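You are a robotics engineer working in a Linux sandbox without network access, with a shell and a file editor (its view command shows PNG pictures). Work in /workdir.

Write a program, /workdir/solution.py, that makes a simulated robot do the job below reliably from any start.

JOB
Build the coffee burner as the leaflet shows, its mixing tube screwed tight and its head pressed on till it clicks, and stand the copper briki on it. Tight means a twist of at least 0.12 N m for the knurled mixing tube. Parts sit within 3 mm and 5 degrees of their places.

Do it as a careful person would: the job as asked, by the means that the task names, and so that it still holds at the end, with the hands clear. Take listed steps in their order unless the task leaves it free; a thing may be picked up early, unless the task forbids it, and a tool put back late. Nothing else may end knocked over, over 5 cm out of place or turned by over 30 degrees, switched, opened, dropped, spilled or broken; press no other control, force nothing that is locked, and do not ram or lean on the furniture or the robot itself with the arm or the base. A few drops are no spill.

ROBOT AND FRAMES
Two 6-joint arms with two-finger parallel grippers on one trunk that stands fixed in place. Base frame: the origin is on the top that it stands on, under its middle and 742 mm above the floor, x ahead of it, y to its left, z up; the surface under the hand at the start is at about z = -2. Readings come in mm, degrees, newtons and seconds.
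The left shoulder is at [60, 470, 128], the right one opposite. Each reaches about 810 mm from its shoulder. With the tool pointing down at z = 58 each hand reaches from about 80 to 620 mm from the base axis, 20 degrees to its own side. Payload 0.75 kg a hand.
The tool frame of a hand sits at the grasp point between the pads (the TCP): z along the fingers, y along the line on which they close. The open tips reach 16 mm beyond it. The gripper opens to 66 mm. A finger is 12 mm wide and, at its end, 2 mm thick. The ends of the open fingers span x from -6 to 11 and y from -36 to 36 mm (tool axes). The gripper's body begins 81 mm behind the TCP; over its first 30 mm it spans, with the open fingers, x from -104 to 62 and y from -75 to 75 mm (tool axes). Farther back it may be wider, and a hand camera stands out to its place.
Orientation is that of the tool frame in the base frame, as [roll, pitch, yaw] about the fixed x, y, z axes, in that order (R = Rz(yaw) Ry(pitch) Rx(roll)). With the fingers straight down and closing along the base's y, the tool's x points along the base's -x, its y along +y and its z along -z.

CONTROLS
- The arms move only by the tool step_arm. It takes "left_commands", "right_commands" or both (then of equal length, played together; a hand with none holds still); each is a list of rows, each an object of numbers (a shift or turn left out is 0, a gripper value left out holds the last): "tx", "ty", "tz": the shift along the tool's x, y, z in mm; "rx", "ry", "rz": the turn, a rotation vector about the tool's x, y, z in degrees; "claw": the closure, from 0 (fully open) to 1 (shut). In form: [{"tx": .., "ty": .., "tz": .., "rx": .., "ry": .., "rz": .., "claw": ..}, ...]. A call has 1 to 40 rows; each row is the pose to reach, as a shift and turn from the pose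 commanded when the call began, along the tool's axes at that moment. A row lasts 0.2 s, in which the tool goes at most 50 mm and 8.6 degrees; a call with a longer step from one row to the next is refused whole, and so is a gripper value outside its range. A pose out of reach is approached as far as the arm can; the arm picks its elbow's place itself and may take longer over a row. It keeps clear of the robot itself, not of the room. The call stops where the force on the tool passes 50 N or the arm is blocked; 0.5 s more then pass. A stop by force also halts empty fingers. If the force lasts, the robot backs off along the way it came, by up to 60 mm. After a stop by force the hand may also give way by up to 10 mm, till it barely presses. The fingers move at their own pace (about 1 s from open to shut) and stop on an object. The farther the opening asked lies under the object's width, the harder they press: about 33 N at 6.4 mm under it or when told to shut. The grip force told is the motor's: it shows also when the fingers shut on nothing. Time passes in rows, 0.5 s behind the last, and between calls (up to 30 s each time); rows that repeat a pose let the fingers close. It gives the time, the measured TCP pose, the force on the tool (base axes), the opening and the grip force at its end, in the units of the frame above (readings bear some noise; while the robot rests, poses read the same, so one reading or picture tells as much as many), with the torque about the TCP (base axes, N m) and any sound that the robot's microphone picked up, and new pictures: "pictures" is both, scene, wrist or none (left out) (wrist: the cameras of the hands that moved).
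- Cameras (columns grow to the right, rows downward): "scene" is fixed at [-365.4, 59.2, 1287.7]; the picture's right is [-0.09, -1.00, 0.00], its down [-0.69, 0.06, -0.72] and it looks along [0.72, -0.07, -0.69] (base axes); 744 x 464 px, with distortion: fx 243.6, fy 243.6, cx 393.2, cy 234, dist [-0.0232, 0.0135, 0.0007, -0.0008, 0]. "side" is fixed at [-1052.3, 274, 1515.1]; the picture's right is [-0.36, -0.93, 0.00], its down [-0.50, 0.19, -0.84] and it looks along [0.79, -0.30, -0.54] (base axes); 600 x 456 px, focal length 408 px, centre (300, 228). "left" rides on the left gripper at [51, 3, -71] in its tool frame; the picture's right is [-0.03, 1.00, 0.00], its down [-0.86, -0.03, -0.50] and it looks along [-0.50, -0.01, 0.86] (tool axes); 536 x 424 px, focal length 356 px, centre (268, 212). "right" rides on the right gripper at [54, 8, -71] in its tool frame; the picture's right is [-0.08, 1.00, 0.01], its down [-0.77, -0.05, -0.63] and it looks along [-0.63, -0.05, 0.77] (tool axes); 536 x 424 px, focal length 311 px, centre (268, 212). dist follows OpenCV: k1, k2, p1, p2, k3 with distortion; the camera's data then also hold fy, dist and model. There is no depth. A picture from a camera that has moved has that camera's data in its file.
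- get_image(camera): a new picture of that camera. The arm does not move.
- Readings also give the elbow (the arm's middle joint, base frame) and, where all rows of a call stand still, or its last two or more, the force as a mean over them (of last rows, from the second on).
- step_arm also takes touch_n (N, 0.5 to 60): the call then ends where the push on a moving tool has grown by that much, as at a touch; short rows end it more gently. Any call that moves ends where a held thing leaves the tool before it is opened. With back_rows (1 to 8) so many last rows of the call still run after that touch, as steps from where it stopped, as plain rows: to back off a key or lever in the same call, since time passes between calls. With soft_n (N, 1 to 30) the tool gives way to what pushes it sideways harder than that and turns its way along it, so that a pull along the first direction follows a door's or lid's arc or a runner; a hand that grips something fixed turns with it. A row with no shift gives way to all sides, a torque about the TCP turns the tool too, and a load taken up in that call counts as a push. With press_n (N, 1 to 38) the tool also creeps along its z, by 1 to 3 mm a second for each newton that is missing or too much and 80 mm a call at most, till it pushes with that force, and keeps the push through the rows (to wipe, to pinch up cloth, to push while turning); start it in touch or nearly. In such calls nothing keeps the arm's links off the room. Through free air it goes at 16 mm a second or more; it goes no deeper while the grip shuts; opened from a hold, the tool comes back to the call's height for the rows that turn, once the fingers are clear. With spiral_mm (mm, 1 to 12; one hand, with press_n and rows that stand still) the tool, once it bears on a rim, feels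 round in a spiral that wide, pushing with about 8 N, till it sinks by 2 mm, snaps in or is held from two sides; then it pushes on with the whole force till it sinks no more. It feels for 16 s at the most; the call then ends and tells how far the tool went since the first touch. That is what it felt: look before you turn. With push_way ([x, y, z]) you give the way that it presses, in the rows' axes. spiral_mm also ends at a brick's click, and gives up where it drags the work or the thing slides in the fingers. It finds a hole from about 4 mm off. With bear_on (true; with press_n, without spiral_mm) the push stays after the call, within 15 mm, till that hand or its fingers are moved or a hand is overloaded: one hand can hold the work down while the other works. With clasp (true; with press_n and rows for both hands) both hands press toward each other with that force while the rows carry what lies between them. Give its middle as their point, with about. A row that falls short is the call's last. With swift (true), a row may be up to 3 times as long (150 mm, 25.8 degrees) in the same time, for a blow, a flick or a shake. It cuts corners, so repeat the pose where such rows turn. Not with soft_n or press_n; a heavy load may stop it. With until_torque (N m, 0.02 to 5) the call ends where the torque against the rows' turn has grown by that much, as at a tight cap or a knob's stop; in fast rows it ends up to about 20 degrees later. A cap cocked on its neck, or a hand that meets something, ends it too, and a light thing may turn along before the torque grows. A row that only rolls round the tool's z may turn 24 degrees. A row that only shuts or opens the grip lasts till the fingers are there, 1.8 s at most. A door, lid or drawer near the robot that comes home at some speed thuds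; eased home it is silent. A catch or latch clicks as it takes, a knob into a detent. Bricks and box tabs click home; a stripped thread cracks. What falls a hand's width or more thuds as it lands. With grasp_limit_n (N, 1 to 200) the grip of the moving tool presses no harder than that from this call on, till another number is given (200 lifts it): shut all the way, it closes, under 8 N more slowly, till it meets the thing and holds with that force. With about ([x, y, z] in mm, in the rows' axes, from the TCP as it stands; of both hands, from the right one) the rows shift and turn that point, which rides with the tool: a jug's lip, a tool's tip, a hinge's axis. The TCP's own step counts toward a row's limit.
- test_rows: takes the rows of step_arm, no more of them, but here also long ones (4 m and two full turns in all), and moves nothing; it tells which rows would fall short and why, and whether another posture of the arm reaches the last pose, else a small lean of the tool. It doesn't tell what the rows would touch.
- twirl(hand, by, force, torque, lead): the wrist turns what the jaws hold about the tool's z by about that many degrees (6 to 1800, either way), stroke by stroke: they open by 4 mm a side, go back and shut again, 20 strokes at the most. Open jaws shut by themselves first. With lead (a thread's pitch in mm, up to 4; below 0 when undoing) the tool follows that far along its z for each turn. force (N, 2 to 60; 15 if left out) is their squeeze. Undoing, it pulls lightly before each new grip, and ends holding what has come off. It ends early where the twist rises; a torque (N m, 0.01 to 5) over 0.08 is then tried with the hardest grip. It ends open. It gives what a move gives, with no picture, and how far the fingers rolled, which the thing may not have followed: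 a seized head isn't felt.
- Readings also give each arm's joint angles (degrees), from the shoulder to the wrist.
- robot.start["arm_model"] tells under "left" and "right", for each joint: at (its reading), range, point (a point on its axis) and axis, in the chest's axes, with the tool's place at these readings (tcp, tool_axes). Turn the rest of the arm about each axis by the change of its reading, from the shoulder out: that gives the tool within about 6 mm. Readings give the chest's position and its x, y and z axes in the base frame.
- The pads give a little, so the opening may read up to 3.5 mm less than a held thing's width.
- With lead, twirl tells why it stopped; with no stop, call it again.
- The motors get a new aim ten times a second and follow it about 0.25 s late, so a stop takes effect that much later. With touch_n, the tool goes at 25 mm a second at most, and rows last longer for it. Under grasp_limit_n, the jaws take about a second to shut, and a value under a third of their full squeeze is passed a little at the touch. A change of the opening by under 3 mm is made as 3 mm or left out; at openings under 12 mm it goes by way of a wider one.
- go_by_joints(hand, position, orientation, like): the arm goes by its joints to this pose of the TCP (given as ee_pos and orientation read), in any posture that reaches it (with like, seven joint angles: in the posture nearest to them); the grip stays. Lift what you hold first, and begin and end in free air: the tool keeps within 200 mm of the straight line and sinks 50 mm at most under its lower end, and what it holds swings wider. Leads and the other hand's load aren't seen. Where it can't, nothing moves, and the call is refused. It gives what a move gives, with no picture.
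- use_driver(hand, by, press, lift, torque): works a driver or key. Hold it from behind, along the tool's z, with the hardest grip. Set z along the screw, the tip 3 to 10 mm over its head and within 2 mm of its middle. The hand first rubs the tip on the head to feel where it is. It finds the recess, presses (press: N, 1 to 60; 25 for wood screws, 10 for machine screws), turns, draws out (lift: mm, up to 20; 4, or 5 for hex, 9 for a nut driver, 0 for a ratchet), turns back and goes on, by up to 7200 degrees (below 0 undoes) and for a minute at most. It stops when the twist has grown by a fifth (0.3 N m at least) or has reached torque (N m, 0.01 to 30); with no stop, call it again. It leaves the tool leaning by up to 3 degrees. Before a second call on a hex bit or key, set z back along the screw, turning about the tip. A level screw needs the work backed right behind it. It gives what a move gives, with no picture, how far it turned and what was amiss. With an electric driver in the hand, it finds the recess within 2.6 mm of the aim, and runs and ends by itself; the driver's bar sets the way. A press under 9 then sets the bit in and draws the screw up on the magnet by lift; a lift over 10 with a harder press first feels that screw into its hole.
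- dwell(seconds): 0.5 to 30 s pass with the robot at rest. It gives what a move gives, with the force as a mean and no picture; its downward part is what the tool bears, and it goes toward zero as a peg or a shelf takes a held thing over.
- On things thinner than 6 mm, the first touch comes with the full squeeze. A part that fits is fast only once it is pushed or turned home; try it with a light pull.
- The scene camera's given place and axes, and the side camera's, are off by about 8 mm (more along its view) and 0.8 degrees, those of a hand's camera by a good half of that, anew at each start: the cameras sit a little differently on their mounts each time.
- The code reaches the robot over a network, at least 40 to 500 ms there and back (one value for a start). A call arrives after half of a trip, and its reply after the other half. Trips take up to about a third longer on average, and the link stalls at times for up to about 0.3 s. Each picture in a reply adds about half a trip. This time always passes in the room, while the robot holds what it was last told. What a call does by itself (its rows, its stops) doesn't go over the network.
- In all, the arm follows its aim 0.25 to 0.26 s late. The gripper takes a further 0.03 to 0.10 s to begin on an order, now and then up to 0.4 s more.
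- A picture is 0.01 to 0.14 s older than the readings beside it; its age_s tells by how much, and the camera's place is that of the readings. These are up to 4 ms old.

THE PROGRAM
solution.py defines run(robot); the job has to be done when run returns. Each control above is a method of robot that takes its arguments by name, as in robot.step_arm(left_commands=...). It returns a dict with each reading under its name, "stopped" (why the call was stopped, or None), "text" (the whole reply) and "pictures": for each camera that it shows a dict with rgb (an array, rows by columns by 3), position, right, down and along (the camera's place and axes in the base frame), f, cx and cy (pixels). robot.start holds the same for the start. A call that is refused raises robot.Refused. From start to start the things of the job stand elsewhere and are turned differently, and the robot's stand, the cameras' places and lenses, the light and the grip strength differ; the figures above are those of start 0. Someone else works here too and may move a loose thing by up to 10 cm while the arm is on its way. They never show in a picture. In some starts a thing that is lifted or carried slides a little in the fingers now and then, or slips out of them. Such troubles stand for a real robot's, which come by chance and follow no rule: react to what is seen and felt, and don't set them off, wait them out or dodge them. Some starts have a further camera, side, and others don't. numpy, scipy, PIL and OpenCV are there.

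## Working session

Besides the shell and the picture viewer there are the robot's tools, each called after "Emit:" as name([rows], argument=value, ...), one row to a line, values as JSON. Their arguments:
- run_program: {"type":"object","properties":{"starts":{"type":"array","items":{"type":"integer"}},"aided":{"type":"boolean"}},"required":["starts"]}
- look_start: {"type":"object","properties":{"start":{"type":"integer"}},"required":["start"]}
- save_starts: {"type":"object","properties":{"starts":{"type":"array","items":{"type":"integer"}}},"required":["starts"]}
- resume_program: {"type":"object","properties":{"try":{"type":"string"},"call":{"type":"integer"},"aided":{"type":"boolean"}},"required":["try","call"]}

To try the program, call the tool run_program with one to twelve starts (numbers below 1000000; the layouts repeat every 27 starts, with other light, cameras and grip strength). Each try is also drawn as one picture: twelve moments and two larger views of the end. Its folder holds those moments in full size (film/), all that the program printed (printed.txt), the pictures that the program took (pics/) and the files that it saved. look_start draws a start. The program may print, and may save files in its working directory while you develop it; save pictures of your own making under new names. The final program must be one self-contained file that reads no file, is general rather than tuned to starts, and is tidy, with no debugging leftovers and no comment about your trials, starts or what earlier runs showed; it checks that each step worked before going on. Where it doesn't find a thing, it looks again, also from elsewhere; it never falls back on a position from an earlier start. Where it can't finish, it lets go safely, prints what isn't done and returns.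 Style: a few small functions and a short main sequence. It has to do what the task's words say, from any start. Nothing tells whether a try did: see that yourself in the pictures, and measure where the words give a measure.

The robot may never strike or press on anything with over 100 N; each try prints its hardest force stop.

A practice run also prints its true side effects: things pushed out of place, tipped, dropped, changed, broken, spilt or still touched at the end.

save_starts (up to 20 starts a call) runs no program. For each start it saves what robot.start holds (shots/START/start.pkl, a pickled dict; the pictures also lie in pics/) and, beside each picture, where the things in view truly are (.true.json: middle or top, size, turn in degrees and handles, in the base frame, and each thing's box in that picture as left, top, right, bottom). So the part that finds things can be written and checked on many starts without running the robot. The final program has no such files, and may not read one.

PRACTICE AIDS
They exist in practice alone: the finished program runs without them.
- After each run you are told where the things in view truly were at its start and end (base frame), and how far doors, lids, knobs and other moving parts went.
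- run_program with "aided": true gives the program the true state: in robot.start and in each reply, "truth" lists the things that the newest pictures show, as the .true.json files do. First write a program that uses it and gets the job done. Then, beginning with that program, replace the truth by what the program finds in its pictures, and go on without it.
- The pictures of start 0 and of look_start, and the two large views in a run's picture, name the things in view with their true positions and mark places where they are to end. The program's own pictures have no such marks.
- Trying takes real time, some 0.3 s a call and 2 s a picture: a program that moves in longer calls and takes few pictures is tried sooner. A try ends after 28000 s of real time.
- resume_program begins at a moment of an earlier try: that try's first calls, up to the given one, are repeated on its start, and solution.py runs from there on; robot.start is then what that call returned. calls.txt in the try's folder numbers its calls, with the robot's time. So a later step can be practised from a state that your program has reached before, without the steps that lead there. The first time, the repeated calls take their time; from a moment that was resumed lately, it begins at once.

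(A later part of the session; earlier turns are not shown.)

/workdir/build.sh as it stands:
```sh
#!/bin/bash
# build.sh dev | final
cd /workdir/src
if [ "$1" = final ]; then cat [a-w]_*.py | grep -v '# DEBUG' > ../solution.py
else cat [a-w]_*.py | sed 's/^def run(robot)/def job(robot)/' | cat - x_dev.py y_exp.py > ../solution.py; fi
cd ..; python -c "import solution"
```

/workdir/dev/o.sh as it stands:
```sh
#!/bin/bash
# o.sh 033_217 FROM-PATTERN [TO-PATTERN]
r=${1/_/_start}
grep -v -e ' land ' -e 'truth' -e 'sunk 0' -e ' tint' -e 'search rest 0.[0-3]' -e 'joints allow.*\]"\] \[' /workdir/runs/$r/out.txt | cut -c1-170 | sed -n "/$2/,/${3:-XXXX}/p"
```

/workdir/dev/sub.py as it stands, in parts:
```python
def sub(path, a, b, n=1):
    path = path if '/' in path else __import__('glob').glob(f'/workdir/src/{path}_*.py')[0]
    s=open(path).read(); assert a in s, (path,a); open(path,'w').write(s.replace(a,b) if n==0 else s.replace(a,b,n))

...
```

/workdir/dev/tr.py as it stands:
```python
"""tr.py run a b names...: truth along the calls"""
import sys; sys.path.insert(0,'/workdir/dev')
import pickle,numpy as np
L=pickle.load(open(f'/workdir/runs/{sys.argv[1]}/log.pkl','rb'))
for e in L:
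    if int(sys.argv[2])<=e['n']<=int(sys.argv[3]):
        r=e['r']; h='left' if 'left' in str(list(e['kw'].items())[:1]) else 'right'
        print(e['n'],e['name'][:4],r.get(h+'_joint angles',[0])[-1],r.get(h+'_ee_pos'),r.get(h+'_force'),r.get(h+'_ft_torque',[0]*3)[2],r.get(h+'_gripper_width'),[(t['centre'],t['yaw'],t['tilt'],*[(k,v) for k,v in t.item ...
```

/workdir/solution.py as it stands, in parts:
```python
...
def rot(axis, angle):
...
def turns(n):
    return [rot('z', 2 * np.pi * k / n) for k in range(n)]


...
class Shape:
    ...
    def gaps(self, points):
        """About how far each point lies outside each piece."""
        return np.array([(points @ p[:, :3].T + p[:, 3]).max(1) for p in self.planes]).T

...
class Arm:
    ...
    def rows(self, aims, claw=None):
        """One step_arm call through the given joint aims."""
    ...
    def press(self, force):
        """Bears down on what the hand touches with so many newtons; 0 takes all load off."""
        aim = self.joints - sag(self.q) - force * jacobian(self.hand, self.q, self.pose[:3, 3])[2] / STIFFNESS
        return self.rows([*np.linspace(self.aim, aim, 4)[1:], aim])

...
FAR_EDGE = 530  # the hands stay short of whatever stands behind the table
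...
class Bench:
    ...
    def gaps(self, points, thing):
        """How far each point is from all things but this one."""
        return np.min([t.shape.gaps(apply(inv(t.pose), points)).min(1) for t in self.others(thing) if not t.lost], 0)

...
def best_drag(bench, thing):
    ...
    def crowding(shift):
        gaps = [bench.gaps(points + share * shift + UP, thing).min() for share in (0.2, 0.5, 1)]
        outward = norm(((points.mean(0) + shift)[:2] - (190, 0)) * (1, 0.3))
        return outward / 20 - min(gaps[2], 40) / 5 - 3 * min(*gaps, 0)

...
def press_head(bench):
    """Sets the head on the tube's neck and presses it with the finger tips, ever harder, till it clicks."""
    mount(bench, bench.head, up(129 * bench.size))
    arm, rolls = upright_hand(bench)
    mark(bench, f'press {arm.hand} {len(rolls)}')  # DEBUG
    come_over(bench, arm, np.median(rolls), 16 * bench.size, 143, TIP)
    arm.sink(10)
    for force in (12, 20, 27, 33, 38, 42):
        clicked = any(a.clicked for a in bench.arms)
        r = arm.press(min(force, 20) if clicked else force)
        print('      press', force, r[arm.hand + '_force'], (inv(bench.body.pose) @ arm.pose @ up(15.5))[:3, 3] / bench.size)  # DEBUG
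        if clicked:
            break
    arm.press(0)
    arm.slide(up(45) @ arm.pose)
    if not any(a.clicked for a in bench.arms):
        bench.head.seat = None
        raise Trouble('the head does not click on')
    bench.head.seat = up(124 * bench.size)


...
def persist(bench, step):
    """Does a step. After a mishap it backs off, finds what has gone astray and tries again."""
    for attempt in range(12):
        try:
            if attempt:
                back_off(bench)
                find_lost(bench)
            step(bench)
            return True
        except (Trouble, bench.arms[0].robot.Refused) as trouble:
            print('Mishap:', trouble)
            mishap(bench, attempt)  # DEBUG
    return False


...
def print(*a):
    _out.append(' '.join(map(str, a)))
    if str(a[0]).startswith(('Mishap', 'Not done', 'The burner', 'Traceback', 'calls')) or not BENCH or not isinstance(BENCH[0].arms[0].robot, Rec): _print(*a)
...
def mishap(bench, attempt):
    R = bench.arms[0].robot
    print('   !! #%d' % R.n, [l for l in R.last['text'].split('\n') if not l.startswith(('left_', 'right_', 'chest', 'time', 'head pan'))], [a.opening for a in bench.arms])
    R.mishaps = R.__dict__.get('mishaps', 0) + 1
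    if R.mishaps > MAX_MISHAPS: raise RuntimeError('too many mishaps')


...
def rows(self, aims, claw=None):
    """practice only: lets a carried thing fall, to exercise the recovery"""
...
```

```bash
cd /workdir && dev/o.sh 043_270 '#832 rest cost' | cut -c1-120 | head -60; python dev/tr.py 043_start270 590 900 "pot rest" 2>&1 | tail -30; python dev/ms.py 043_270:640,695,837
```

```text
== #832 rest cost inf left lean 0 w 42.8 to [ 119.29 -101.72   86.76]
== #832 drag rest right [-16.85  -0.7   64.93] [ -0. -70.   0.]
   #837 look rest 0.63 [-1.39 -0.47 -0.33] [-1.2   0.25 -0.35] 1
   #842 down [-0.06 -0.28 -0.59  0.12  0.04 -0.13]
Mishap: there is nothing under the right hand
   search rest 0.71 [ 279.47 -488.77   21.66] [-0.98 -0.1   0.14]
   search rest 0.71 [ 260.86 -483.08    0.34] [-0. -0.  1.]
   search rest 0.74 [ 272.44 -485.2    26.07] [0.97 0.21 0.11]
   search rest 0.41 [ 226.29 -472.15   25.35] [0.7  0.56 0.45]
   search rest 0.7 [ 269.97 -489.91   22.69] [-0.97 -0.21  0.15]
== #890 rest cost inf left lean 0 w 42.8 to [ 119.29 -101.72   86.76]
== #890 drag rest right [ 6.11  1.38 25.05] [ -0. -70.   0.]
   #894 look rest 0.46 [ 4.15 -2.18 -0.36] [-2.49  0.05 -3.89] 1
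   #896 look rest 0.53 [ 7.32 -1.43 -1.44] [-0.17 -1.13 -3.27] 1
   #898 look rest 0.42 [ 6.58 -1.74 -2.35] [-1.48 -2.08 -1.78] 1
Mishap: the rest is not seen where it should be
   !! #898 ['taken'] [65.8, 66.0]
   search rest 0.78 [ 272.91 -482.87   26.07] [0.97 0.21 0.11]
== #936 rest cost inf left lean 0 w 42.8 to [ 119.29 -101.72   86.76]
== #936 drag rest right [ 8.33  1.37 15.99] [ -0. -70.   0.]
   #940 look rest 0.6 [ 6.96 -4.54 -1.53] [-0.96 -0.85 -3.8 ] 1
   #945 down [ 0.07  0.37  0.36 -0.01  0.17 -0.02]
Mishap: no grasp suited the rest as it was
   search rest 0.97 [ 274.69 -520.18   -1.71] [0. 1. 0.]
== #988 rest cost inf left lean 0 w 42.8 to [ 119.29 -101.72   86.76]
== #988 drag rest right [2.58 4.34 2.78] [-26.79 -64.67   0.  ]
   #993 look rest 0.93 [ 0.91  1.04 -2.6 ] [-0.02 -0.03  0.21] 0.92
   #998 down [-0.18 -0.47 -0.69 -0.07  0.31 -0.08]
Mishap: no grasp suited the rest as it was
   search rest 0.96 [ 273.31 -525.79   -4.31] [ 0.  1. -0.]
== #1041 rest cost inf left lean 0 w 42.8 to [ 119.29 -101.72   86.76]
== #1041 drag rest right [ 4.31  3.55 11.39] [  -0. -100.    0.]
   #1043 look rest 0.96 [-0.19  0.89  0.8 ] [0.02 0.04 0.2 ] 0.89
   #1048 down [-0.19  0.42 -0.15 -0.19  0.12 -0.11]
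Mishap: no grasp suited the rest as it was
   search rest 0.66 [ 264.79 -614.69   13.49] [-0.47  0.87  0.17]
   search rest 0.6 [ 259.29 -354.73   -0.56] [ 0.77 -0.61  0.19]
== #1090 rest cost inf left lean 0 w 42.8 to [ 119.29 -101.72   86.76]
== #1090 drag rest right [-5.13  3.93 23.07] [40.  0.  0.]
   #1092 look rest 0.62 [ 7.93 -7.51 -1.94] [-0.76 -2.95  2.69] 1
   #1097 down [ 0.54 -0.12  0.24  0.11  0.14  0.1 ]
Mishap: there is nothing under the right hand
   search rest 0.71 [ 265.51 -616.35   11.54] [-0.48  0.87  0.12]
   search rest 0.4 [496.64 488.44  -1.71] [0. 1. 0.]
   search rest 0.6 [ 208.22 -578.31   66.47] [-0.22 -0.3   0.93]
   search rest 0 [ 260.99 -377.89   -3.52] [-0.97 -0.01  0.26]
   search rest 0.49 [ 216.88 -464.94  119.46] [ 0.22  0.2  -0.96]
== #1145 rest cost inf left lean 0 w 42.8 to [ 119.29 -101.72   86.76]
== #1145 drag rest right [-2.58  3.39 16.52] [36.96 15.31  0.  ]
   #1147 look rest 0.07 [13.14 -7.64 -1.34] [-0.39 -0.26 -6.44] 1
   #1149 look rest 0.46 [  1.19 -18.74  -4.2 ] [-0.91 -2.13  6.23] 1
   #1151 look rest 0.54 [10.86 -2.69  0.35] [-1.2   0.27 -0.35] 1
Mishap: the rest is not seen where it should be
   !! #1151 ['taken'] [65.8, 66.0]
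   search rest 0.71 [ 265.83 -616.3    11.54] [-0.48  0.87  0.12]
   search rest 0.47 [ 232.7  -443.99    6.38] [0.73 0.68 0.07]
== #1189 rest cost inf left lean 0 w 42.8 to [ 119.29 -101.72   86.76]
== #1189 drag rest right [-2.56  3.13 57.81] [40.  0.  0.]
   #1192 look rest 0.47 [16.   -8.65 -1.64] [ 0.07  0.45 -0.07] 0.95
   #1194 look rest 0.51 [12.22 -7.99 -2.12] [ 0.37 -0.43  1.62] 0.98
871 step -8.2 [270.6, 305.2, 305.2] [4.2, -4.0, 2.7] 0.1 65.8 [([238.0, -481.0, 15.0], -15.0, 83), ([200.0, -114.0, 124.0], -7.0, 3), ([170.0, -74.0, 124.0], 83.0, 0), ([162.0, -145.0, 124.0], -97.0, 0), ([265.0, -433.0, 8.0], -16.0, 0)]
872 get_ 0 None None 0 None [([238.0, -481.0, 15.0], -15.0, 83), ([200.0, -114.0, 124.0], -7.0, 3), ([170.0, -74.0, 124.0], 83.0, 0), ([162.0, -145.0, 124.0], -97.0, 0), ([265.0, -433.0, 8.0], -16.0, 0)]
873 step -10.3 [210.1, -474.6, 92.2] [-0.4, -0.1, -2.9] 0.03 66.0 [([238.0, -481.0, 15.0], -15.0, 83), ([200.0, -114.0, 124.0], -7.0, 3), ([170.0, -74.0, 124.0], 83.0, 0), ([162.0, -145.0, 124.0], -97.0, 0), ([265.0, -433.0, 8.0], -16.0, 0)]
874 step 1.7 [227.0, 463.8, 325.3] [3.1, 0.0, 2.5] -0.02 65.8 [([238.0, -481.0, 15.0], -15.0, 83), ([200.0, -114.0, 124.0], -7.0, 3), ([170.0, -74.0, 124.0], 83.0, 0), ([162.0, -145.0, 124.0], -97.0, 0), ([265.0, -433.0, 8.0], -16.0, 0)]
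875 step 7.3 [211.7, -458.1, 322.2] [0.7, 0.3, -2.2] 0.03 66.0 [([238.0, -481.0, 15.0], -15.0, 83), ([200.0, -114.0, 124.0], -7.0, 3), ([170.0, -74.0, 124.0], 83.0, 0), ([162.0, -145.0, 124.0], -97.0, 0), ([265.0, -433.0, 8.0], -16.0, 0)]
876 get_ 0 None None 0 None [([238.0, -481.0, 15.0], -15.0, 83), ([200.0, -114.0, 124.0], -7.0, 3), ([170.0, -74.0, 124.0], 83.0, 0), ([162.0, -145.0, 124.0], -97.0, 0), ([265.0, -433.0, 8.0], -16.0, 0)]
877 step -5.4 [162.4, -359.6, 322.6] [0.2, -0.3, 2.0] -0.1 66.0 [([238.0, -481.0, 15.0], -15.0, 83), ([200.0, -114.0, 124.0], -7.0, 3), ([170.0, -74.0, 124.0], 83.0, 0), ([162.0, -145.0, 124.0], -97.0, 0), ([265.0, -433.0, 8.0], -16.0, 0)]
878 get_ 0 None None 0 None [([238.0, -481.0, 15.0], -15.0, 83), ([200.0, -114.0, 124.0], -7.0, 3), ([170.0, -74.0, 124.0], 83.0, 0), ([162.0, -145.0, 124.0], -97.0, 0), ([265.0, -433.0, 8.0], -16.0, 0)]
879 step -15.7 [76.9, -319.4, 322.3] [-0.2, -1.3, -3.6] 0.03 66.0 [([238.0, -481.0, 15.0], -15.0, 83), ([200.0, -114.0, 124.0], -7.0, 3), ([170.0, -74.0, 124.0], 83.0, 0), ([162.0, -145.0, 124.0], -97.0, 0), ([265.0, -433.0, 8.0], -16.0, 0)]
880 get_ 0 None None 0 None [([238.0, -481.0, 15.0], -15.0, 83), ([200.0, -114.0, 124.0], -7.0, 3), ([170.0, -74.0, 124.0], 83.0, 0), ([162.0, -145.0, 124.0], -97.0, 0), ([265.0, -433.0, 8.0], -16.0, 0)]
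881 step 7.7 [8.4, -327.0, 320.1] [1.2, -1.9, -3.5] 0.04 66.0 [([238.0, -481.0, 15.0], -15.0, 83), ([200.0, -114.0, 124.0], -7.0, 3), ([170.0, -74.0, 124.0], 83.0, 0), ([162.0, -145.0, 124.0], -97.0, 0), ([265.0, -433.0, 8.0], -16.0, 0)]
882 get_ 0 None None 0 None [([238.0, -481.0, 15.0], -15.0, 83), ([200.0, -114.0, 124.0], -7.0, 3), ([170.0, -74.0, 124.0], 83.0, 0), ([162.0, -145.0, 124.0], -97.0, 0), ([265.0, -433.0, 8.0], -16.0, 0)]
883 step 13.9 [-8.4, -216.5, 292.7] [0.6, -4.0, -3.2] 0.05 66.0 [([238.0, -481.0, 15.0], -15.0, 83), ([200.0, -114.0, 124.0], -7.0, 3), ([170.0, -74.0, 124.0], 83.0, 0), ([162.0, -145.0, 124.0], -97.0, 0)]
884 get_ 0 None None 0 None [([238.0, -481.0, 15.0], -15.0, 83), ([200.0, -114.0, 124.0], -7.0, 3), ([170.0, -74.0, 124.0], 83.0, 0), ([162.0, -145.0, 124.0], -97.0, 0)]
885 step 5.0 [124.0, -144.0, 284.5] [-1.2, -4.7, -3.5] -0.07 66.0 [([238.0, -481.0, 15.0], -15.0, 83), ([200.0, -114.0, 124.0], -7.0, 3), ([170.0, -74.0, 124.0], 83.0, 0), ([162.0, -145.0, 124.0], -97.0, 0), ([265.0, -433.0, 8.0], -16.0, 0)]
886 get_ 0 None None 0 None [([238.0, -481.0, 15.0], -15.0, 83), ([200.0, -114.0, 124.0], -7.0, 3), ([170.0, -74.0, 124.0], 83.0, 0), ([162.0, -145.0, 124.0], -97.0, 0), ([265.0, -433.0, 8.0], -16.0, 0)]
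887 step 12.9 [224.7, -180.1, 282.3] [1.1, 2.6, 2.1] 0.05 66.0 [([238.0, -481.0, 15.0], -15.0, 83), ([200.0, -114.0, 124.0], -7.0, 3), ([170.0, -74.0, 124.0], 83.0, 0), ([162.0, -145.0, 124.0], -97.0, 0), ([265.0, -433.0, 8.0], -16.0, 0)]
888 get_ 0 None None 0 None [([238.0, -481.0, 15.0], -15.0, 83), ([200.0, -114.0, 124.0], -7.0, 3), ([170.0, -74.0, 124.0], 83.0, 0), ([162.0, -145.0, 124.0], -97.0, 0), ([265.0, -433.0, 8.0], -16.0, 0)]
889 step -2.6 [266.8, -308.3, 303.3] [3.7, 3.7, 2.5] -0.11 66.0 [([238.0, -481.0, 15.0], -15.0, 83), ([200.0, -114.0, 124.0], -7.0, 3), ([170.0, -74.0, 124.0], 83.0, 0), ([162.0, -145.0, 124.0], -97.0, 0), ([265.0, -433.0, 8.0], -16.0, 0)]
890 get_ 0 None None 0 None [([238.0, -481.0, 15.0], -15.0, 83), ([200.0, -114.0, 124.0], -7.0, 3), ([170.0, -74.0, 124.0], 83.0, 0), ([162.0, -145.0, 124.0], -97.0, 0), ([265.0, -433.0, 8.0], -16.0, 0)]
891 step -27.0 [247.3, -479.4, 110.0] [3.6, 1.1, 1.1] -0.07 66.0 [([238.0, -481.0, 15.0], -15.0, 83), ([200.0, -114.0, 124.0], -7.0, 3), ([170.0, -74.0, 124.0], 83.0, 0), ([162.0, -145.0, 124.0], -97.0, 0), ([265.0, -433.0, 8.0], -16.0, 0)]
892 get_ 0 None None 0 None [([238.0, -481.0, 15.0], -15.0, 83), ([200.0, -114.0, 124.0], -7.0, 3), ([170.0, -74.0, 124.0], 83.0, 0), ([162.0, -145.0, 124.0], -97.0, 0), ([265.0, -433.0, 8.0], -16.0, 0)]
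893 step -11.3 [206.5, -424.3, 146.2] [0.3, -0.4, -2.4] 0.1 66.0 [([238.0, -481.0, 15.0], -15.0, 83), ([200.0, -114.0, 124.0], -7.0, 3), ([170.0, -74.0, 124.0], 83.0, 0), ([162.0, -145.0, 124.0], -97.0, 0), ([265.0, -433.0, 8.0], -16.0, 0)]
894 get_ 0 None None 0 None [([238.0, -481.0, 15.0], -15.0, 83), ([200.0, -114.0, 124.0], -7.0, 3), ([170.0, -74.0, 124.0], 83.0, 0), ([162.0, -145.0, 124.0], -97.0, 0), ([265.0, -433.0, 8.0], -16.0, 0)]
895 step -59.1 [252.4, -435.9, 100.3] [-2.4, -2.6, 0.7] -0.08 66.0 [([238.0, -481.0, 15.0], -15.0, 83), ([200.0, -114.0, 124.0], -7.0, 3), ([170.0, -74.0, 124.0], 83.0, 0), ([162.0, -145.0, 124.0], -97.0, 0), ([265.0, -433.0, 8.0], -16.0, 0)]
896 get_ 0 None None 0 None [([238.0, -481.0, 15.0], -15.0, 83), ([200.0, -114.0, 124.0], -7.0, 3), ([170.0, -74.0, 124.0], 83.0, 0), ([162.0, -145.0, 124.0], -97.0, 0), ([265.0, -433.0, 8.0], -16.0, 0)]
897 step -81.5 [337.8, -438.5, 65.2] [-3.8, -1.8, 1.3] 0.0 66.0 [([238.0, -481.0, 15.0], -15.0, 83), ([200.0, -114.0, 124.0], -7.0, 3), ([170.0, -74.0, 124.0], 83.0, 0), ([162.0, -145.0, 124.0], -97.0, 0), ([265.0, -433.0, 8.0], -16.0, 0)]
898 get_ 0 None None 0 None [([238.0, -481.0, 15.0], -15.0, 83), ([200.0, -114.0, 124.0], -7.0, 3), ([170.0, -74.0, 124.0], 83.0, 0), ([162.0, -145.0, 124.0], -97.0, 0), ([265.0, -433.0, 8.0], -16.0, 0)]
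899 step -81.6 [338.2, -438.3, 65.3] [0.8, 0.8, -0.5] 0.04 66.0 [([238.0, -481.0, 15.0], -15.0, 83), ([200.0, -114.0, 124.0], -7.0, 3), ([170.0, -74.0, 124.0], 83.0, 0), ([162.0, -145.0, 124.0], -97.0, 0), ([265.0, -433.0, 8.0], -16.0, 0)]
900 step -83.3 [337.7, -438.4, 101.7] [-0.4, -0.2, -2.9] -0.05 66.0 [([238.0, -481.0, 15.0], -15.0, 83), ([200.0, -114.0, 124.0], -7.0, 3), ([170.0, -74.0, 124.0], 83.0, 0), ([162.0, -145.0, 124.0], -97.0, 0), ([265.0, -433.0, 8.0], -16.0, 0)]
```

View /workdir/tmp/a.png

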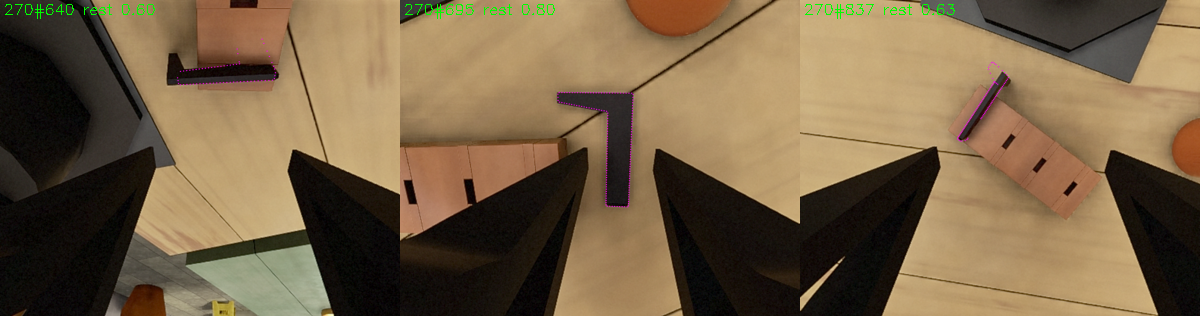

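```bash
cd /workdir && cp -r src src_044 && cat dev/sub.py && python - <<'E'
import sys; sys.path.insert(0,'dev')
from sub import *
sub('g',"""        outward = norm(((points.mean(0) + shift)[:2] - (190, 0)) * (1, 0.3))
        return outward / 20 - min(gaps[2], 40) / 5 - 3 * min(*gaps, 0)""","""        outward = norm(((points.mean(0) + shift)[:2] - (210, 0)) / (190, 430))
        return 3 * outward ** 4 - min(gaps[2], 40) / 5 - 3 * min(*gaps, 0)""")
sub('h',"""        r = arm.press(min(force, 20) if clicked else force)
        print('      press', force, r[arm.hand + '_force'], (inv""","""        arm.press(min(force, 20) if clicked else force)
        print('      press', force, arm.robot.last[arm.hand + '_force'], (inv""")
E
cat src/c_vis.py; ./build.sh final; awk 'length>120 {print FILENAME": "FNR": "length}' solution.py | wc -l; awk 'length>120 {print FNR": "$0}' solution.py; wc solution.py
```

```text
def sub(path, a, b, n=1):
    path = path if '/' in path else __import__('glob').glob(f'/workdir/src/{path}_*.py')[0]
    s=open(path).read(); assert a in s, (path,a); open(path,'w').write(s.replace(a,b) if n==0 else s.replace(a,b,n))

def between(f,a,b,new):
    import glob; p=glob.glob(f'/workdir/src/{f}_*.py')[0]; s=open(p).read(); i=s.index(a); j=s.index(b,i) if b else len(s); open(p,'w').write(s[:i]+new+s[j:])
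# ---------------------------------------------------------------- fitting shapes to pictures

BLOOM = 0.5  # by how many pixels blur may swell or shrink an outline
BL = []  # DEBUG
NUDGES = [frame(e[:3], e[3:]) for e in 1e-4 * np.eye(6)]


def sample(image, pixels, mode=cv2.INTER_LINEAR):
    pixels = np.asarray(pixels, np.float32)
    values = cv2.remap(image, pixels.reshape(len(pixels), -1, 2), None, mode)
    return values.reshape(pixels.shape[:-1] + image.shape[2:])


class Picture:
    """A picture from a hand's camera, and where its fingers leave it `free`."""

    def __init__(self, arm, data):
        self.arm, self.joints, self.opening = arm, arm.joints, arm.opening
        self.rgb = np.ascontiguousarray(data['rgb'])
        self.f = data['f']
        self.centre = np.array([data['cx'], data['cy']]) - 0.5
        self.colour = cv2.blur(np.log(self.rgb + np.float32(25)) * 100, (3, 3)).astype(np.int16)
        self.free = np.ones(self.rgb.shape[:2], np.uint8)

    @property
    def pose(self):
        return forward(self.arm.hand, self.joints + self.arm.offset) @ self.arm.eye

    def project(self, points):
        return points[..., :2] / np.maximum(points[..., 2:], 1.0) * self.f + self.centre

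    def without(self, pieces):
        """What is left free by these convex pieces (camera frame)."""
        free = self.free.copy()
        for piece in pieces:
            cv2.fillConvexPoly(free, cv2.convexHull(self.project(piece).clip(-3e4, 3e4).astype(np.int32)), 0)
        return cv2.erode(free, np.ones((9, 9)), borderValue=0)

    def mask_fingers(self):
        self.free = self.without([apply(inv(self.arm.eye), finger) for finger in fingers(self.opening, 80)])


@lru_cache(6)
def edge_maps(pic):
    """A picture's smoothed tones and, for each of twelve directions, each pixel's distance to such an edge."""
    tone = cv2.GaussianBlur(np.sqrt(pic.rgb + np.float32(60)) * 26, (0, 0), 0.7)
    gx, gy = cv2.Sobel(tone, -1, 1, 0), cv2.Sobel(tone, -1, 0, 1)
    way = np.arctan2(2 * (gx * gy).sum(2), (gx * gx - gy * gy).sum(2)) / 2
    plain = cv2.Canny(gx.astype(np.int16), gy.astype(np.int16), 28, 50, L2gradient=True) == 0
    masks = [plain | (np.abs(np.sin(way - k * np.pi / 12)) > 0.3) for k in range(12)]
    return tone, np.array([cv2.distanceTransform(m.astype(np.uint8), cv2.DIST_L2, 3) for m in masks], np.float16)


def outline(shape, pic, T, others=()):
    """Visible edge pixels of a shape at pose T (camera frame): normals, motion with the shape, brightness step."""
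    points, along, step = shape.edges(inv(T)[:3, 3])
    seen = apply(T, points)
    pixels = pic.project(seen)
    tangent = pic.project(apply(T, points + 0.1 * along)) - pixels
    keep = (seen[:, 2] > 30) & (sample(pic.free, pixels, cv2.INTER_NEAREST) > 0)
    for other, pose in others:
        keep &= ~other.hides(inv(pose)[:3, 3], apply(inv(pose), seen), 1.0)
    normal = (tangent[:, ::-1] * [1, -1])[keep] / norm(tangent[keep], axis=1)[:, None]
    flow = np.stack([(pic.project(apply(T @ nudge, points)) - pixels)[keep] / 1e-4 for nudge in NUDGES], -1)
    return pixels[keep], normal, flow, step[keep]


def edges_across(pic, pixels, normal, step, reach):
    """Offsets, credit (0 to 1) and contrast of the picture's edges along the normals of an outline."""
    s = np.arange(-reach - 1, reach + 1.1, 0.5)
    line = pixels[:, None] + s[:, None] * normal[:, None]
    tone = sum(sample(edge_maps(pic)[0], line + k * (normal[:, ::-1] * [1, -1])[:, None]) for k in (-1, 0, 1)) / 3
    rise = (tone[:, 3:] - tone[:, :-3]) / 1.5
    contrast = norm(rise * (rise * step[:, None, None] >= 0), axis=2)
    a, b, c = contrast[:, :-2], contrast[:, 1:-1], contrast[:, 2:]
    peak = (b > a) & (b >= c)
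    offset = s[2:-3] + 0.25 + 0.25 * (c - a) / np.maximum(2 * b - a - c, 1e-6) * peak
    return offset, peak * b ** 3 / (b ** 3 + 9.0 ** 3), b


def snap(shape, pic, T, guess, cov, others):
    """Pulls an outline onto the nearest edges. Gives the pose, its information and how well each point matched."""
    prior = block_diag(inv(cov), 1 / BLOOM ** 2)
    for blur in (2.5, 1.5, 1.0, 0.7):
        pixels, normal, flow, steps = outline(shape, pic, T, others)
        if len(pixels) < 12:
            return T, np.zeros((6, 6)), np.zeros(1)
        J = np.c_[np.einsum('ni,nij->nj', normal, flow), steps[:, 1]]
        offset, credit, contrast = edges_across(pic, pixels, normal, steps[:, 0], np.ceil(3 * blur))
        pull, change = prior[:, :6] @ unframe(inv(guess) @ T), np.zeros(7)
        for _ in range(4):
            near = credit * np.exp(-0.5 * ((offset - (J @ change)[:, None]) / blur) ** 2)
            aim = (near * contrast * offset).sum(1) / ((near * contrast).sum(1) + 1e-9)
            weighted = J.T * near.max(1) / (2 * blur) ** 2
            change = np.linalg.solve(weighted @ J + prior, weighted @ aim - pull)
        T = T @ frame(change[:3], change[3:6])
    BL[:] = [change[6]]  # DEBUG
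    return T, (weighted @ J)[:6, :6], near.max(1)


def fit(shape, pic, guess, cov, others=()):
    """Searches round a guessed pose (camera frame) for a shape. Gives its pose, information and matched share."""
    pixels, normal, flow, _ = outline(shape, pic, guess, others)
    if len(pixels) < 12:
        return guess, np.zeros((6, 6)), 0.0
    rng, root = np.random.default_rng(0), np.linalg.cholesky(cov)
    some = rng.permutation(len(pixels))[:120]
    way = np.round(np.arctan2(normal[some, 1], normal[some, 0]) * 12 / np.pi).astype(int) % 12
    flow = (flow[some] @ root).reshape(-1, 6)
    _, gain, axes = np.linalg.svd(flow / np.sqrt(len(some)), full_matrices=False)
    trials = 1.3 * rng.normal(size=(3000, 6))
    for blur in (5.0, 3.0, 1.5):
        moved = np.round(pixels[some] + (trials @ flow.T).reshape(len(trials), -1, 2)).astype(int)
        moved = moved.clip(0, np.array(pic.free.shape[::-1]) - 1)
        miss = edge_maps(pic)[1][way, moved[..., 1], moved[..., 0]].astype(np.float32) / blur
        best = trials[np.argsort(0.002 * (trials ** 2).sum(1) - (1 / (1 + miss ** 2)).mean(1))[:60]]
        jitter = (rng.normal(size=(1500, 6)) * 0.6 * blur / np.maximum(gain, blur)) @ axes
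        trials = np.vstack([best, best.repeat(25, 0) + jitter])
    starts = [np.zeros(6)]
    for trial in best:
        if len(starts) < 5 and all(norm(gain * (axes @ (trial - s))) > 3 for s in starts):
            starts.append(trial)
    fits = [snap(shape, pic, guess @ frame(*np.split(root @ s, 2)), guess, cov, others) for s in starts]
    T, info, matched = max(fits, key=lambda f: (f[2] - 0.2).sum())
    return T, info, matched.mean()


8
191:         """The edge points seen from `eye`, their directions, and the signs of the steps in brightness and in depth there."""
507:         return self.rows([*np.linspace(self.aim, aim, 2 + int(abs(angle) / 0.14))[1:], aim])[self.hand + '_ft_torque'][2]
599:         gap = min(gap, (balls[:, 2] - balls[:, 3])[balls[:, 3] > 10].min() - self.table, FAR_EDGE - (hand[:, 0] + hand[:, 3]).max())
831:             score += cv2.filter2D(tint, -1, inside / max(1, inside.sum()) - around / around.sum(), borderType=cv2.BORDER_CONSTANT)
1075:            (53, (0, 0, 24), 7, [turn @ rot('z', a) for turn in turns(4)[1::2] for a in (0.21, -0.21)], LEANS[5:], 18, 4)])
1333:     """Lowers the held thing toward a pose, wiggling it if it has so deep a way into a seat. Tells whether it got there."""
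1365:     if norm(off[:2]) > (7 if thing is bench.briki else 3) or abs(off[2]) > 6 or norm(off[3:5]) > 0.12 or abs(off[5]) > 0.2:
1546:     print('Not done: ' + ', '.join(name for name, _ in steps) if steps else 'The burner is built and the briki is on it.')
 1548  9834 74688 solution.py
```

```bash
cd /workdir && python - <<'E'
import sys; sys.path.insert(0,'dev')
from sub import *
sub('b','"""The edge points seen from `eye`, their directions, and the signs of the steps in brightness and in depth there."""','"""The edge points seen from `eye`, their directions, and the signs of their steps in brightness and depth."""')
sub('d',"""        return self.rows([*np.linspace(self.aim, aim, 2 + int(abs(angle) / 0.14))[1:], aim])[self.hand + '_ft_torque'][2]""",
"""        reply = self.rows([*np.linspace(self.aim, aim, 2 + int(abs(angle) / 0.14))[1:], aim])
        return reply[self.hand + '_ft_torque'][2]""")
sub('e',"""        gap = min(gap, (balls[:, 2] - balls[:, 3])[balls[:, 3] > 10].min() - self.table, FAR_EDGE - (hand[:, 0] + hand[:, 3]).max())""",
"""        lowest, farthest = (balls[:, 2] - balls[:, 3])[balls[:, 3] > 10].min(), (hand[:, 0] + hand[:, 3]).max()
        gap = min(gap, lowest - self.table, FAR_EDGE - farthest)""")
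sub('f',"""            score += cv2.filter2D(tint, -1, inside / max(1, inside.sum()) - around / around.sum(), borderType=cv2.BORDER_CONSTANT)""",
"""            kernel = inside / max(1, inside.sum()) - around / around.sum()
            score += cv2.filter2D(tint, -1, kernel, borderType=cv2.BORDER_CONSTANT)""")
sub('g',"[turn @ rot('z', a) for turn in turns(4)[1::2] for a in (0.21, -0.21)]","[rot('z', angle) for angle in (1.78, 1.36, -1.36, -1.78)]")
sub('h','"""Lowers the held thing toward a pose, wiggling it if it has so deep a way into a seat. Tells whether it got there."""','"""Lowers the held thing to a pose, wiggling it into a seat that is `entry` deep. Tells whether it got there."""')
sub('h',"""    if norm(off[:2]) > (7 if thing is bench.briki else 3) or abs(off[2]) > 6 or norm(off[3:5]) > 0.12 or abs(off[5]) > 0.2:""",
"""    play = 7 if thing is bench.briki else 3
    if norm(off[:2]) > play or abs(off[2]) > 6 or norm(off[3:5]) > 0.12 or abs(off[5]) > 0.2:""")
sub('i',"""    print('Not done: ' + ', '.join(name for name, _ in steps) if steps else 'The burner is built and the briki is on it.')""",
"""    undone = ', '.join(name for name, _ in steps)
    print(f'Not done: {undone}' if undone else 'The burner is built and the briki is on it.')""")
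sub('i',"except (Trouble, bench.arms[0].robot.Refused) as trouble:","except Exception as trouble:")
sub('x',"""    R.mishaps = R.__dict__""","""    import sys
    if not isinstance(sys.exc_info()[1], Trouble): print('Traceback', traceback.format_exc()[-500:])
    R.mishaps = R.__dict__""")
E
cat > src/y_exp.py <<'E'
RESUME = None
MAX_MISHAPS = 24
INJECT = {}
E
./build.sh final; awk 'length>120 {print FNR": "$0}' solution.py; python -m pyflakes solution.py 2>&1 | head; ./build.sh
```

```text
python3.13: No module named pyflakes
```

Emit:
run_program(starts=[272,273,274,275,276,277,278,279], aided=true)

```text
start 272: the program ran to its end; ended at 1144 s after 727 calls; force stops 0; side effects: none; picture: runs/045_start272/film.png
truly, at the start (base frame, mm): burner body middle [158.0, 45.0, 52.0], turned -148.0 degrees; flame cap middle [303.0, 230.0, -1.0], turned -137.0 degrees; pot rest middle [120.0, -109.0, 34.0], turned -84.0 degrees; pot rest middle [158.0, -105.0, 34.0], turned -84.0 degrees; pot rest middle [197.0, -101.0, 34.0], turned -84.0 degrees; pot rest middle [235.0, -97.0, 34.0], turned -84.0 degrees; copper briki middle [333.0, -223.0, 39.0], turned -53.0 degrees; knurled mixing tube middle [311.0, 136.0, 4.0], turned 157.0 degrees; burner head middle [170.0, 237.0, 0.0], turned 54.0 degrees; leaflet middle [481.0, 150.0, 128.0], turned -93.0 degrees; pot rest rack middle [179.0, -118.0, 4.0], turned -84.0 degrees; ouzo glass middle [605.0, -409.0, 49.0], turned -67.0 degrees
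truly, at the end (base frame, mm): burner body middle [158.0, 46.0, 52.0], turned -149.0 degrees; flame cap middle [158.0, 47.0, 142.0], turned 3.0 degrees; pot rest middle [189.0, 65.0, 126.0], turned 31.0 degrees; pot rest middle [176.0, 15.0, 126.0], turned -59.0 degrees; pot rest middle [126.0, 29.0, 126.0], turned -149.0 degrees; pot rest middle [139.0, 78.0, 126.0], turned 121.0 degrees; copper briki middle [121.0, 24.0, 209.0], turned -150.0 degrees; knurled mixing tube middle [158.0, 46.0, 112.0], turned 176.0 degrees; burner head middle [158.0, 46.0, 133.0], turned 145.0 degrees; cappuccino cup middle [438.0, 653.0, 27.0], turned -118.0 degrees
Mishap: the cap slipped out of the fingers
The burner is built and the briki is on it.
calls 727 cpu 59

start 273: the program ran to its end; ended at 1197 s after 648 calls; force stops 0; side effects: none; picture: runs/045_start273/film.png
truly, at the start (base frame, mm): burner body middle [181.0, -9.0, 50.0], turned 176.0 degrees; flame cap middle [122.0, 243.0, -2.0], turned -31.0 degrees; pot rest middle [99.0, -127.0, 32.0], turned -107.0 degrees; pot rest middle [135.0, -137.0, 32.0], turned -107.0 degrees; pot rest middle [170.0, -148.0, 32.0], turned -107.0 degrees; pot rest middle [206.0, -158.0, 32.0], turned -107.0 degrees; copper briki middle [137.0, -310.0, 37.0], turned 6.0 degrees; knurled mixing tube middle [222.0, 143.0, 3.0], turned -74.0 degrees; burner head middle [255.0, 348.0, 0.0], turned 148.0 degrees; leaflet middle [462.0, -177.0, 120.0], turned -101.0 degrees; pot rest rack middle [148.0, -157.0, 3.0], turned -107.0 degrees; ouzo glass middle [354.0, -575.0, 47.0], turned -68.0 degrees
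truly, at the end (base frame, mm): burner body middle [181.0, -9.0, 50.0], turned 177.0 degrees; flame cap middle [181.0, -9.0, 136.0], turned -157.0 degrees; pot rest middle [216.0, -10.0, 121.0], turned -3.0 degrees; pot rest middle [179.0, -45.0, 121.0], turned -93.0 degrees; pot rest middle [146.0, -7.0, 121.0], turned 177.0 degrees; pot rest middle [183.0, 26.0, 122.0], turned 87.0 degrees; copper briki middle [140.0, -6.0, 201.0], turned 177.0 degrees; knurled mixing tube middle [181.0, -9.0, 108.0], turned -53.0 degrees; burner head middle [181.0, -9.0, 128.0], turned -142.0 degrees; ouzo glass middle [354.0, -575.0, 47.0], turned -68.0 degrees
The burner is built and the briki is on it.
calls 648 cpu 63

start 274: the program ran to its end; ended at 1726 s after 913 calls; force stops 0; side effects: none; picture: runs/045_start274/film.png
truly, at the start (base frame, mm): burner body middle [225.0, 34.0, 53.0], turned -62.0 degrees; flame cap middle [191.0, 222.0, 2.0], turned -83.0 degrees; pot rest middle [36.0, -132.0, 36.0], turned -115.0 degrees; pot rest middle [70.0, -148.0, 36.0], turned -115.0 degrees; pot rest middle [103.0, -163.0, 36.0], turned -115.0 degrees; pot rest middle [137.0, -179.0, 36.0], turned -115.0 degrees; copper briki middle [217.0, -337.0, 40.0], turned 40.0 degrees; knurled mixing tube middle [112.0, 174.0, 7.0], turned 125.0 degrees; burner head middle [97.0, 327.0, 3.0], turned -79.0 degrees; leaflet middle [502.0, 7.0, 123.0], turned -83.0 degrees; pot rest rack middle [80.0, -169.0, 6.0], turned -115.0 degrees
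truly, at the end (base frame, mm): burner body middle [221.0, 37.0, 53.0], turned -61.0 degrees; flame cap middle [222.0, 37.0, 139.0], turned 8.0 degrees; pot rest middle [252.0, 54.0, 125.0], turned 27.0 degrees; pot rest middle [239.0, 7.0, 125.0], turned -61.0 degrees; pot rest middle [190.0, 21.0, 125.0], turned -151.0 degrees; pot rest middle [204.0, 69.0, 125.0], turned 119.0 degrees; copper briki middle [240.0, 0.0, 204.0], turned -62.0 degrees; knurled mixing tube middle [221.0, 37.0, 111.0], turned -65.0 degrees; burner head middle [221.0, 37.0, 131.0], turned 40.0 degrees; cappuccino cup middle [550.0, 557.0, 32.0], turned -115.0 degrees
Mishap: the rest slipped out of the fingers
Mishap: the rest slipped out of the fingers
Mishap: the rest slipped out of the fingers
Mishap: no grasp suited the rest as it was
The burner is built and the briki is on it.
calls 913 cpu 159

start 275: the program ran to its end; ended at 1038 s after 685 calls; force stops 0; side effects: none; picture: runs/045_start275/film.png
truly, at the start (base frame, mm): burner body middle [184.0, -15.0, 46.0], turned -154.0 degrees; flame cap middle [24.0, 93.0, -1.0], turned 76.0 degrees; pot rest middle [237.0, -303.0, 30.0], turned -164.0 degrees; pot rest middle [246.0, -336.0, 30.0], turned -164.0 degrees; pot rest middle [256.0, -368.0, 30.0], turned -164.0 degrees; pot rest middle [266.0, -401.0, 30.0], turned -164.0 degrees; copper briki middle [61.0, -247.0, 35.0], turned -4.0 degrees; knurled mixing tube middle [55.0, 177.0, 4.0], turned 19.0 degrees; burner head middle [258.0, 122.0, 1.0], turned 69.0 degrees; pot rest rack middle [238.0, -356.0, 3.0], turned -164.0 degrees; ouzo glass middle [376.0, -619.0, 46.0], turned -131.0 degrees; cappuccino cup middle [602.0, 369.0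, 30.0], turned -125.0 degrees
truly, at the end (base frame, mm): burner body middle [186.0, -18.0, 46.0], turned -158.0 degrees; flame cap middle [187.0, -18.0, 125.0], turned 81.0 degrees; pot rest middle [175.0, 12.0, 112.0], turned 112.0 degrees; pot rest middle [217.0, -5.0, 112.0], turned 22.0 degrees; pot rest middle [157.0, -30.0, 112.0], turned -158.0 degrees; pot rest middle [200.0, -48.0, 112.0], turned -68.0 degrees; copper briki middle [151.0, -32.0, 184.0], turned -158.0 degrees; knurled mixing tube middle [186.0, -18.0, 99.0], turned -77.0 degrees; burner head middle [186.0, -18.0, 117.0], turned 47.0 degrees; pot rest rack middle [236.0, -358.0, 3.0], turned -163.0 degrees; ouzo glass middle [376.0, -619.0, 46.0], turned -131.0 degrees
The burner is built and the briki is on it.
calls 685 cpu 50

start 276: the program ran to its end; ended at 1175 s after 633 calls; force stops 0; side effects: none; picture: runs/045_start276/film.png
truly, at the start (base frame, mm): burner body middle [145.0, 99.0, 49.0], turned 36.0 degrees; flame cap middle [179.0, 398.0, 2.0], turned -157.0 degrees; pot rest middle [53.0, -284.0, 33.0], turned -39.0 degrees; pot rest middle [74.0, -258.0, 33.0], turned -39.0 degrees; pot rest middle [96.0, -232.0, 33.0], turned -39.0 degrees; pot rest middle [117.0, -207.0, 33.0], turned -39.0 degrees; copper briki middle [223.0, -104.0, 37.0], turned 21.0 degrees; burner head middle [200.0, 260.0, 4.0], turned 83.0 degrees; leaflet middle [454.0, -8.0, 136.0], turned -94.0 degrees; ouzo glass middle [562.0, -489.0, 48.0], turned -32.0 degrees; pot rest rack middle [95.0, -254.0, 6.0], turned -39.0 degrees
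truly, at the end (base frame, mm): burner body middle [141.0, 105.0, 49.0], turned 19.0 degrees; flame cap middle [141.0, 105.0, 126.0], turned 57.0 degrees; pot rest middle [131.0, 135.0, 113.0], turned 109.0 degrees; pot rest middle [111.0, 94.0, 113.0], turned -161.0 degrees; pot rest middle [151.0, 75.0, 113.0], turned -71.0 degrees; pot rest middle [171.0, 115.0, 113.0], turned 19.0 degrees; copper briki middle [176.0, 118.0, 185.0], turned 18.0 degrees; knurled mixing tube middle [141.0, 105.0, 101.0], turned 103.0 degrees; burner head middle [141.0, 105.0, 119.0], turned 72.0 degrees; pot rest rack middle [96.0, -257.0, 6.0], turned -40.0 degrees; ouzo glass middle [562.0, -489.0, 48.0], turned -32.0 degrees
The burner is built and the briki is on it.
calls 633 cpu 56

start 277: the program ran to its end; ended at 1136 s after 663 calls; force stops 0; side effects: none; picture: runs/045_start277/film.png
truly, at the start (base frame, mm): burner body middle [185.0, 116.0, 52.0], turned -77.0 degrees; flame cap middle [268.0, 411.0, 4.0], turned 24.0 degrees; pot rest middle [11.0, -127.0, 36.0], turned -89.0 degrees; pot rest middle [45.0, -127.0, 36.0], turned -89.0 degrees; pot rest middle [80.0, -126.0, 36.0], turned -89.0 degrees; pot rest middle [115.0, -126.0, 36.0], turned -89.0 degrees; copper briki middle [211.0, -27.0, 40.0], turned 163.0 degrees; knurled mixing tube middle [330.0, 37.0, 9.0], turned 28.0 degrees; burner head middle [314.0, 204.0, 5.0], turned 133.0 degrees; leaflet middle [489.0, 31.0, 134.0], turned -98.0 degrees; pot rest rack middle [63.0, -141.0, 8.0], turned -89.0 degrees; ouzo glass middle [570.0, -411.0, 53.0], turned -32.0 degrees
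truly, at the end (base frame, mm): burner body middle [184.0, 118.0, 52.0], turned -76.0 degrees; flame cap middle [183.0, 118.0, 133.0], turned 65.0 degrees; pot rest middle [192.0, 86.0, 119.0], turned -76.0 degrees; pot rest middle [152.0, 110.0, 120.0], turned -166.0 degrees; pot rest middle [176.0, 150.0, 120.0], turned 104.0 degrees; pot rest middle [216.0, 126.0, 119.0], turned 14.0 degrees; copper briki middle [193.0, 81.0, 194.0], turned -76.0 degrees; knurled mixing tube middle [184.0, 118.0, 107.0], turned 104.0 degrees; burner head middle [184.0, 118.0, 125.0], turned 102.0 degrees; cappuccino cup middle [496.0, 596.0, 30.0], turned -66.0 degrees; ouzo glass middle [570.0, -411.0, 53.0], turned -32.0 degrees
The burner is built and the briki is on it.
calls 663 cpu 67

start 278: the program ran to its end; ended at 1080 s after 640 calls; force stops 0; side effects: none; picture: runs/045_start278/film.png
truly, at the start (base frame, mm): burner body middle [283.0, -116.0, 49.0], turned 99.0 degrees; flame cap middle [261.0, 44.0, -2.0], turned -53.0 degrees; pot rest middle [27.0, -153.0, 31.0], turned -109.0 degrees; pot rest middle [62.0, -165.0, 31.0], turned -109.0 degrees; pot rest middle [97.0, -178.0, 31.0], turned -109.0 degrees; pot rest middle [132.0, -190.0, 31.0], turned -109.0 degrees; copper briki middle [269.0, -389.0, 36.0], turned -57.0 degrees; knurled mixing tube middle [176.0, 179.0, 2.0], turned 34.0 degrees; burner head middle [119.0, -38.0, -1.0], turned -97.0 degrees; cappuccino cup middle [529.0, 506.0, 24.0], turned -56.0 degrees; wine jug middle [447.0, 794.0, 53.0], turned -33.0 degrees
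truly, at the end (base frame, mm): burner body middle [266.0, -167.0, 49.0], turned 97.0 degrees; flame cap middle [266.0, -167.0, 135.0], turned -75.0 degrees; pot rest middle [271.0, -201.0, 121.0], turned -83.0 degrees; pot rest middle [231.0, -170.0, 121.0], turned -173.0 degrees; pot rest middle [263.0, -131.0, 120.0], turned 97.0 degrees; copper briki middle [260.0, -125.0, 200.0], turned 97.0 degrees; knurled mixing tube middle [266.0, -167.0, 107.0], turned 141.0 degrees; burner head middle [266.0, -167.0, 127.0], turned -118.0 degrees; cappuccino cup middle [529.0, 506.0, 24.0], turned -56.0 degrees; pot rest rack middle [74.0, -190.0, 2.0], turned -109.0 degrees
The burner is built and the briki is on it.
calls 640 cpu 49

start 279: the program ran to its end; ended at 1935 s after 909 calls; force stops 0; side effects: none; picture: runs/045_start279/film.png
truly, at the start (base frame, mm): burner body middle [254.0, 60.0, 49.0], turned 29.0 degrees; flame cap middle [117.0, 201.0, -1.0], turned 123.0 degrees; pot rest middle [321.0, -166.0, 32.0], turned -175.0 degrees; pot rest middle [324.0, -201.0, 32.0], turned -175.0 degrees; pot rest middle [327.0, -237.0, 32.0], turned -175.0 degrees; pot rest middle [330.0, -273.0, 32.0], turned -175.0 degrees; copper briki middle [166.0, -189.0, 37.0], turned 13.0 degrees; knurled mixing tube middle [88.0, 26.0, 4.0], turned -73.0 degrees; burner head middle [-3.0, 192.0, 1.0], turned -151.0 degrees; pot rest rack middle [311.0, -221.0, 4.0], turned -175.0 degrees; leaflet middle [513.0, -70.0, 132.0], turned -95.0 degrees; ouzo glass middle [556.0, -545.0, 42.0], turned -125.0 degrees
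truly, at the end (base frame, mm): burner body middle [254.0, 62.0, 49.0], turned 30.0 degrees; flame cap middle [117.0, 201.0, -1.0], turned 123.0 degrees; pot rest middle [321.0, -166.0, 32.0], turned -175.0 degrees; pot rest middle [324.0, -201.0, 32.0], turned -175.0 degrees; pot rest middle [327.0, -237.0, 32.0], turned -175.0 degrees; pot rest middle [330.0, -273.0, 32.0], turned -175.0 degrees; copper briki middle [166.0, -189.0, 37.0], turned 13.0 degrees; knurled mixing tube middle [254.0, 62.0, 105.0], turned 131.0 degrees; burner head middle [543.0, 100.0, 4.0], turned -74.0 degrees; pot rest rack middle [311.0, -221.0, 4.0], turned -175.0 degrees; ouzo glass middle [556.0, -545.0, 42.0], turned -125.0 degrees
Mishap: the head is not seen where it should be
Mishap: the head is not seen where it should be
Mishap: the head is not seen where it should be
Mishap: the head is not seen where it should be
Mishap: the head is not seen where it should be
Mishap: the head is not seen where it should be
Mishap: no grasp suited the head as it was
Mishap: the head is not seen where it should be
Mishap: no grasp suited the head as it was
Mishap: the head is not seen where it should be
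Mishap: the head is not seen where it should be
Mishap: the head is not seen where it should be
Not done: press the head on, lay the cap on, fit pot rest 1, fit pot rest 2, fit pot rest 3, fit pot rest 4, find the knob, stand the briki on
calls 909 cpu 339
```

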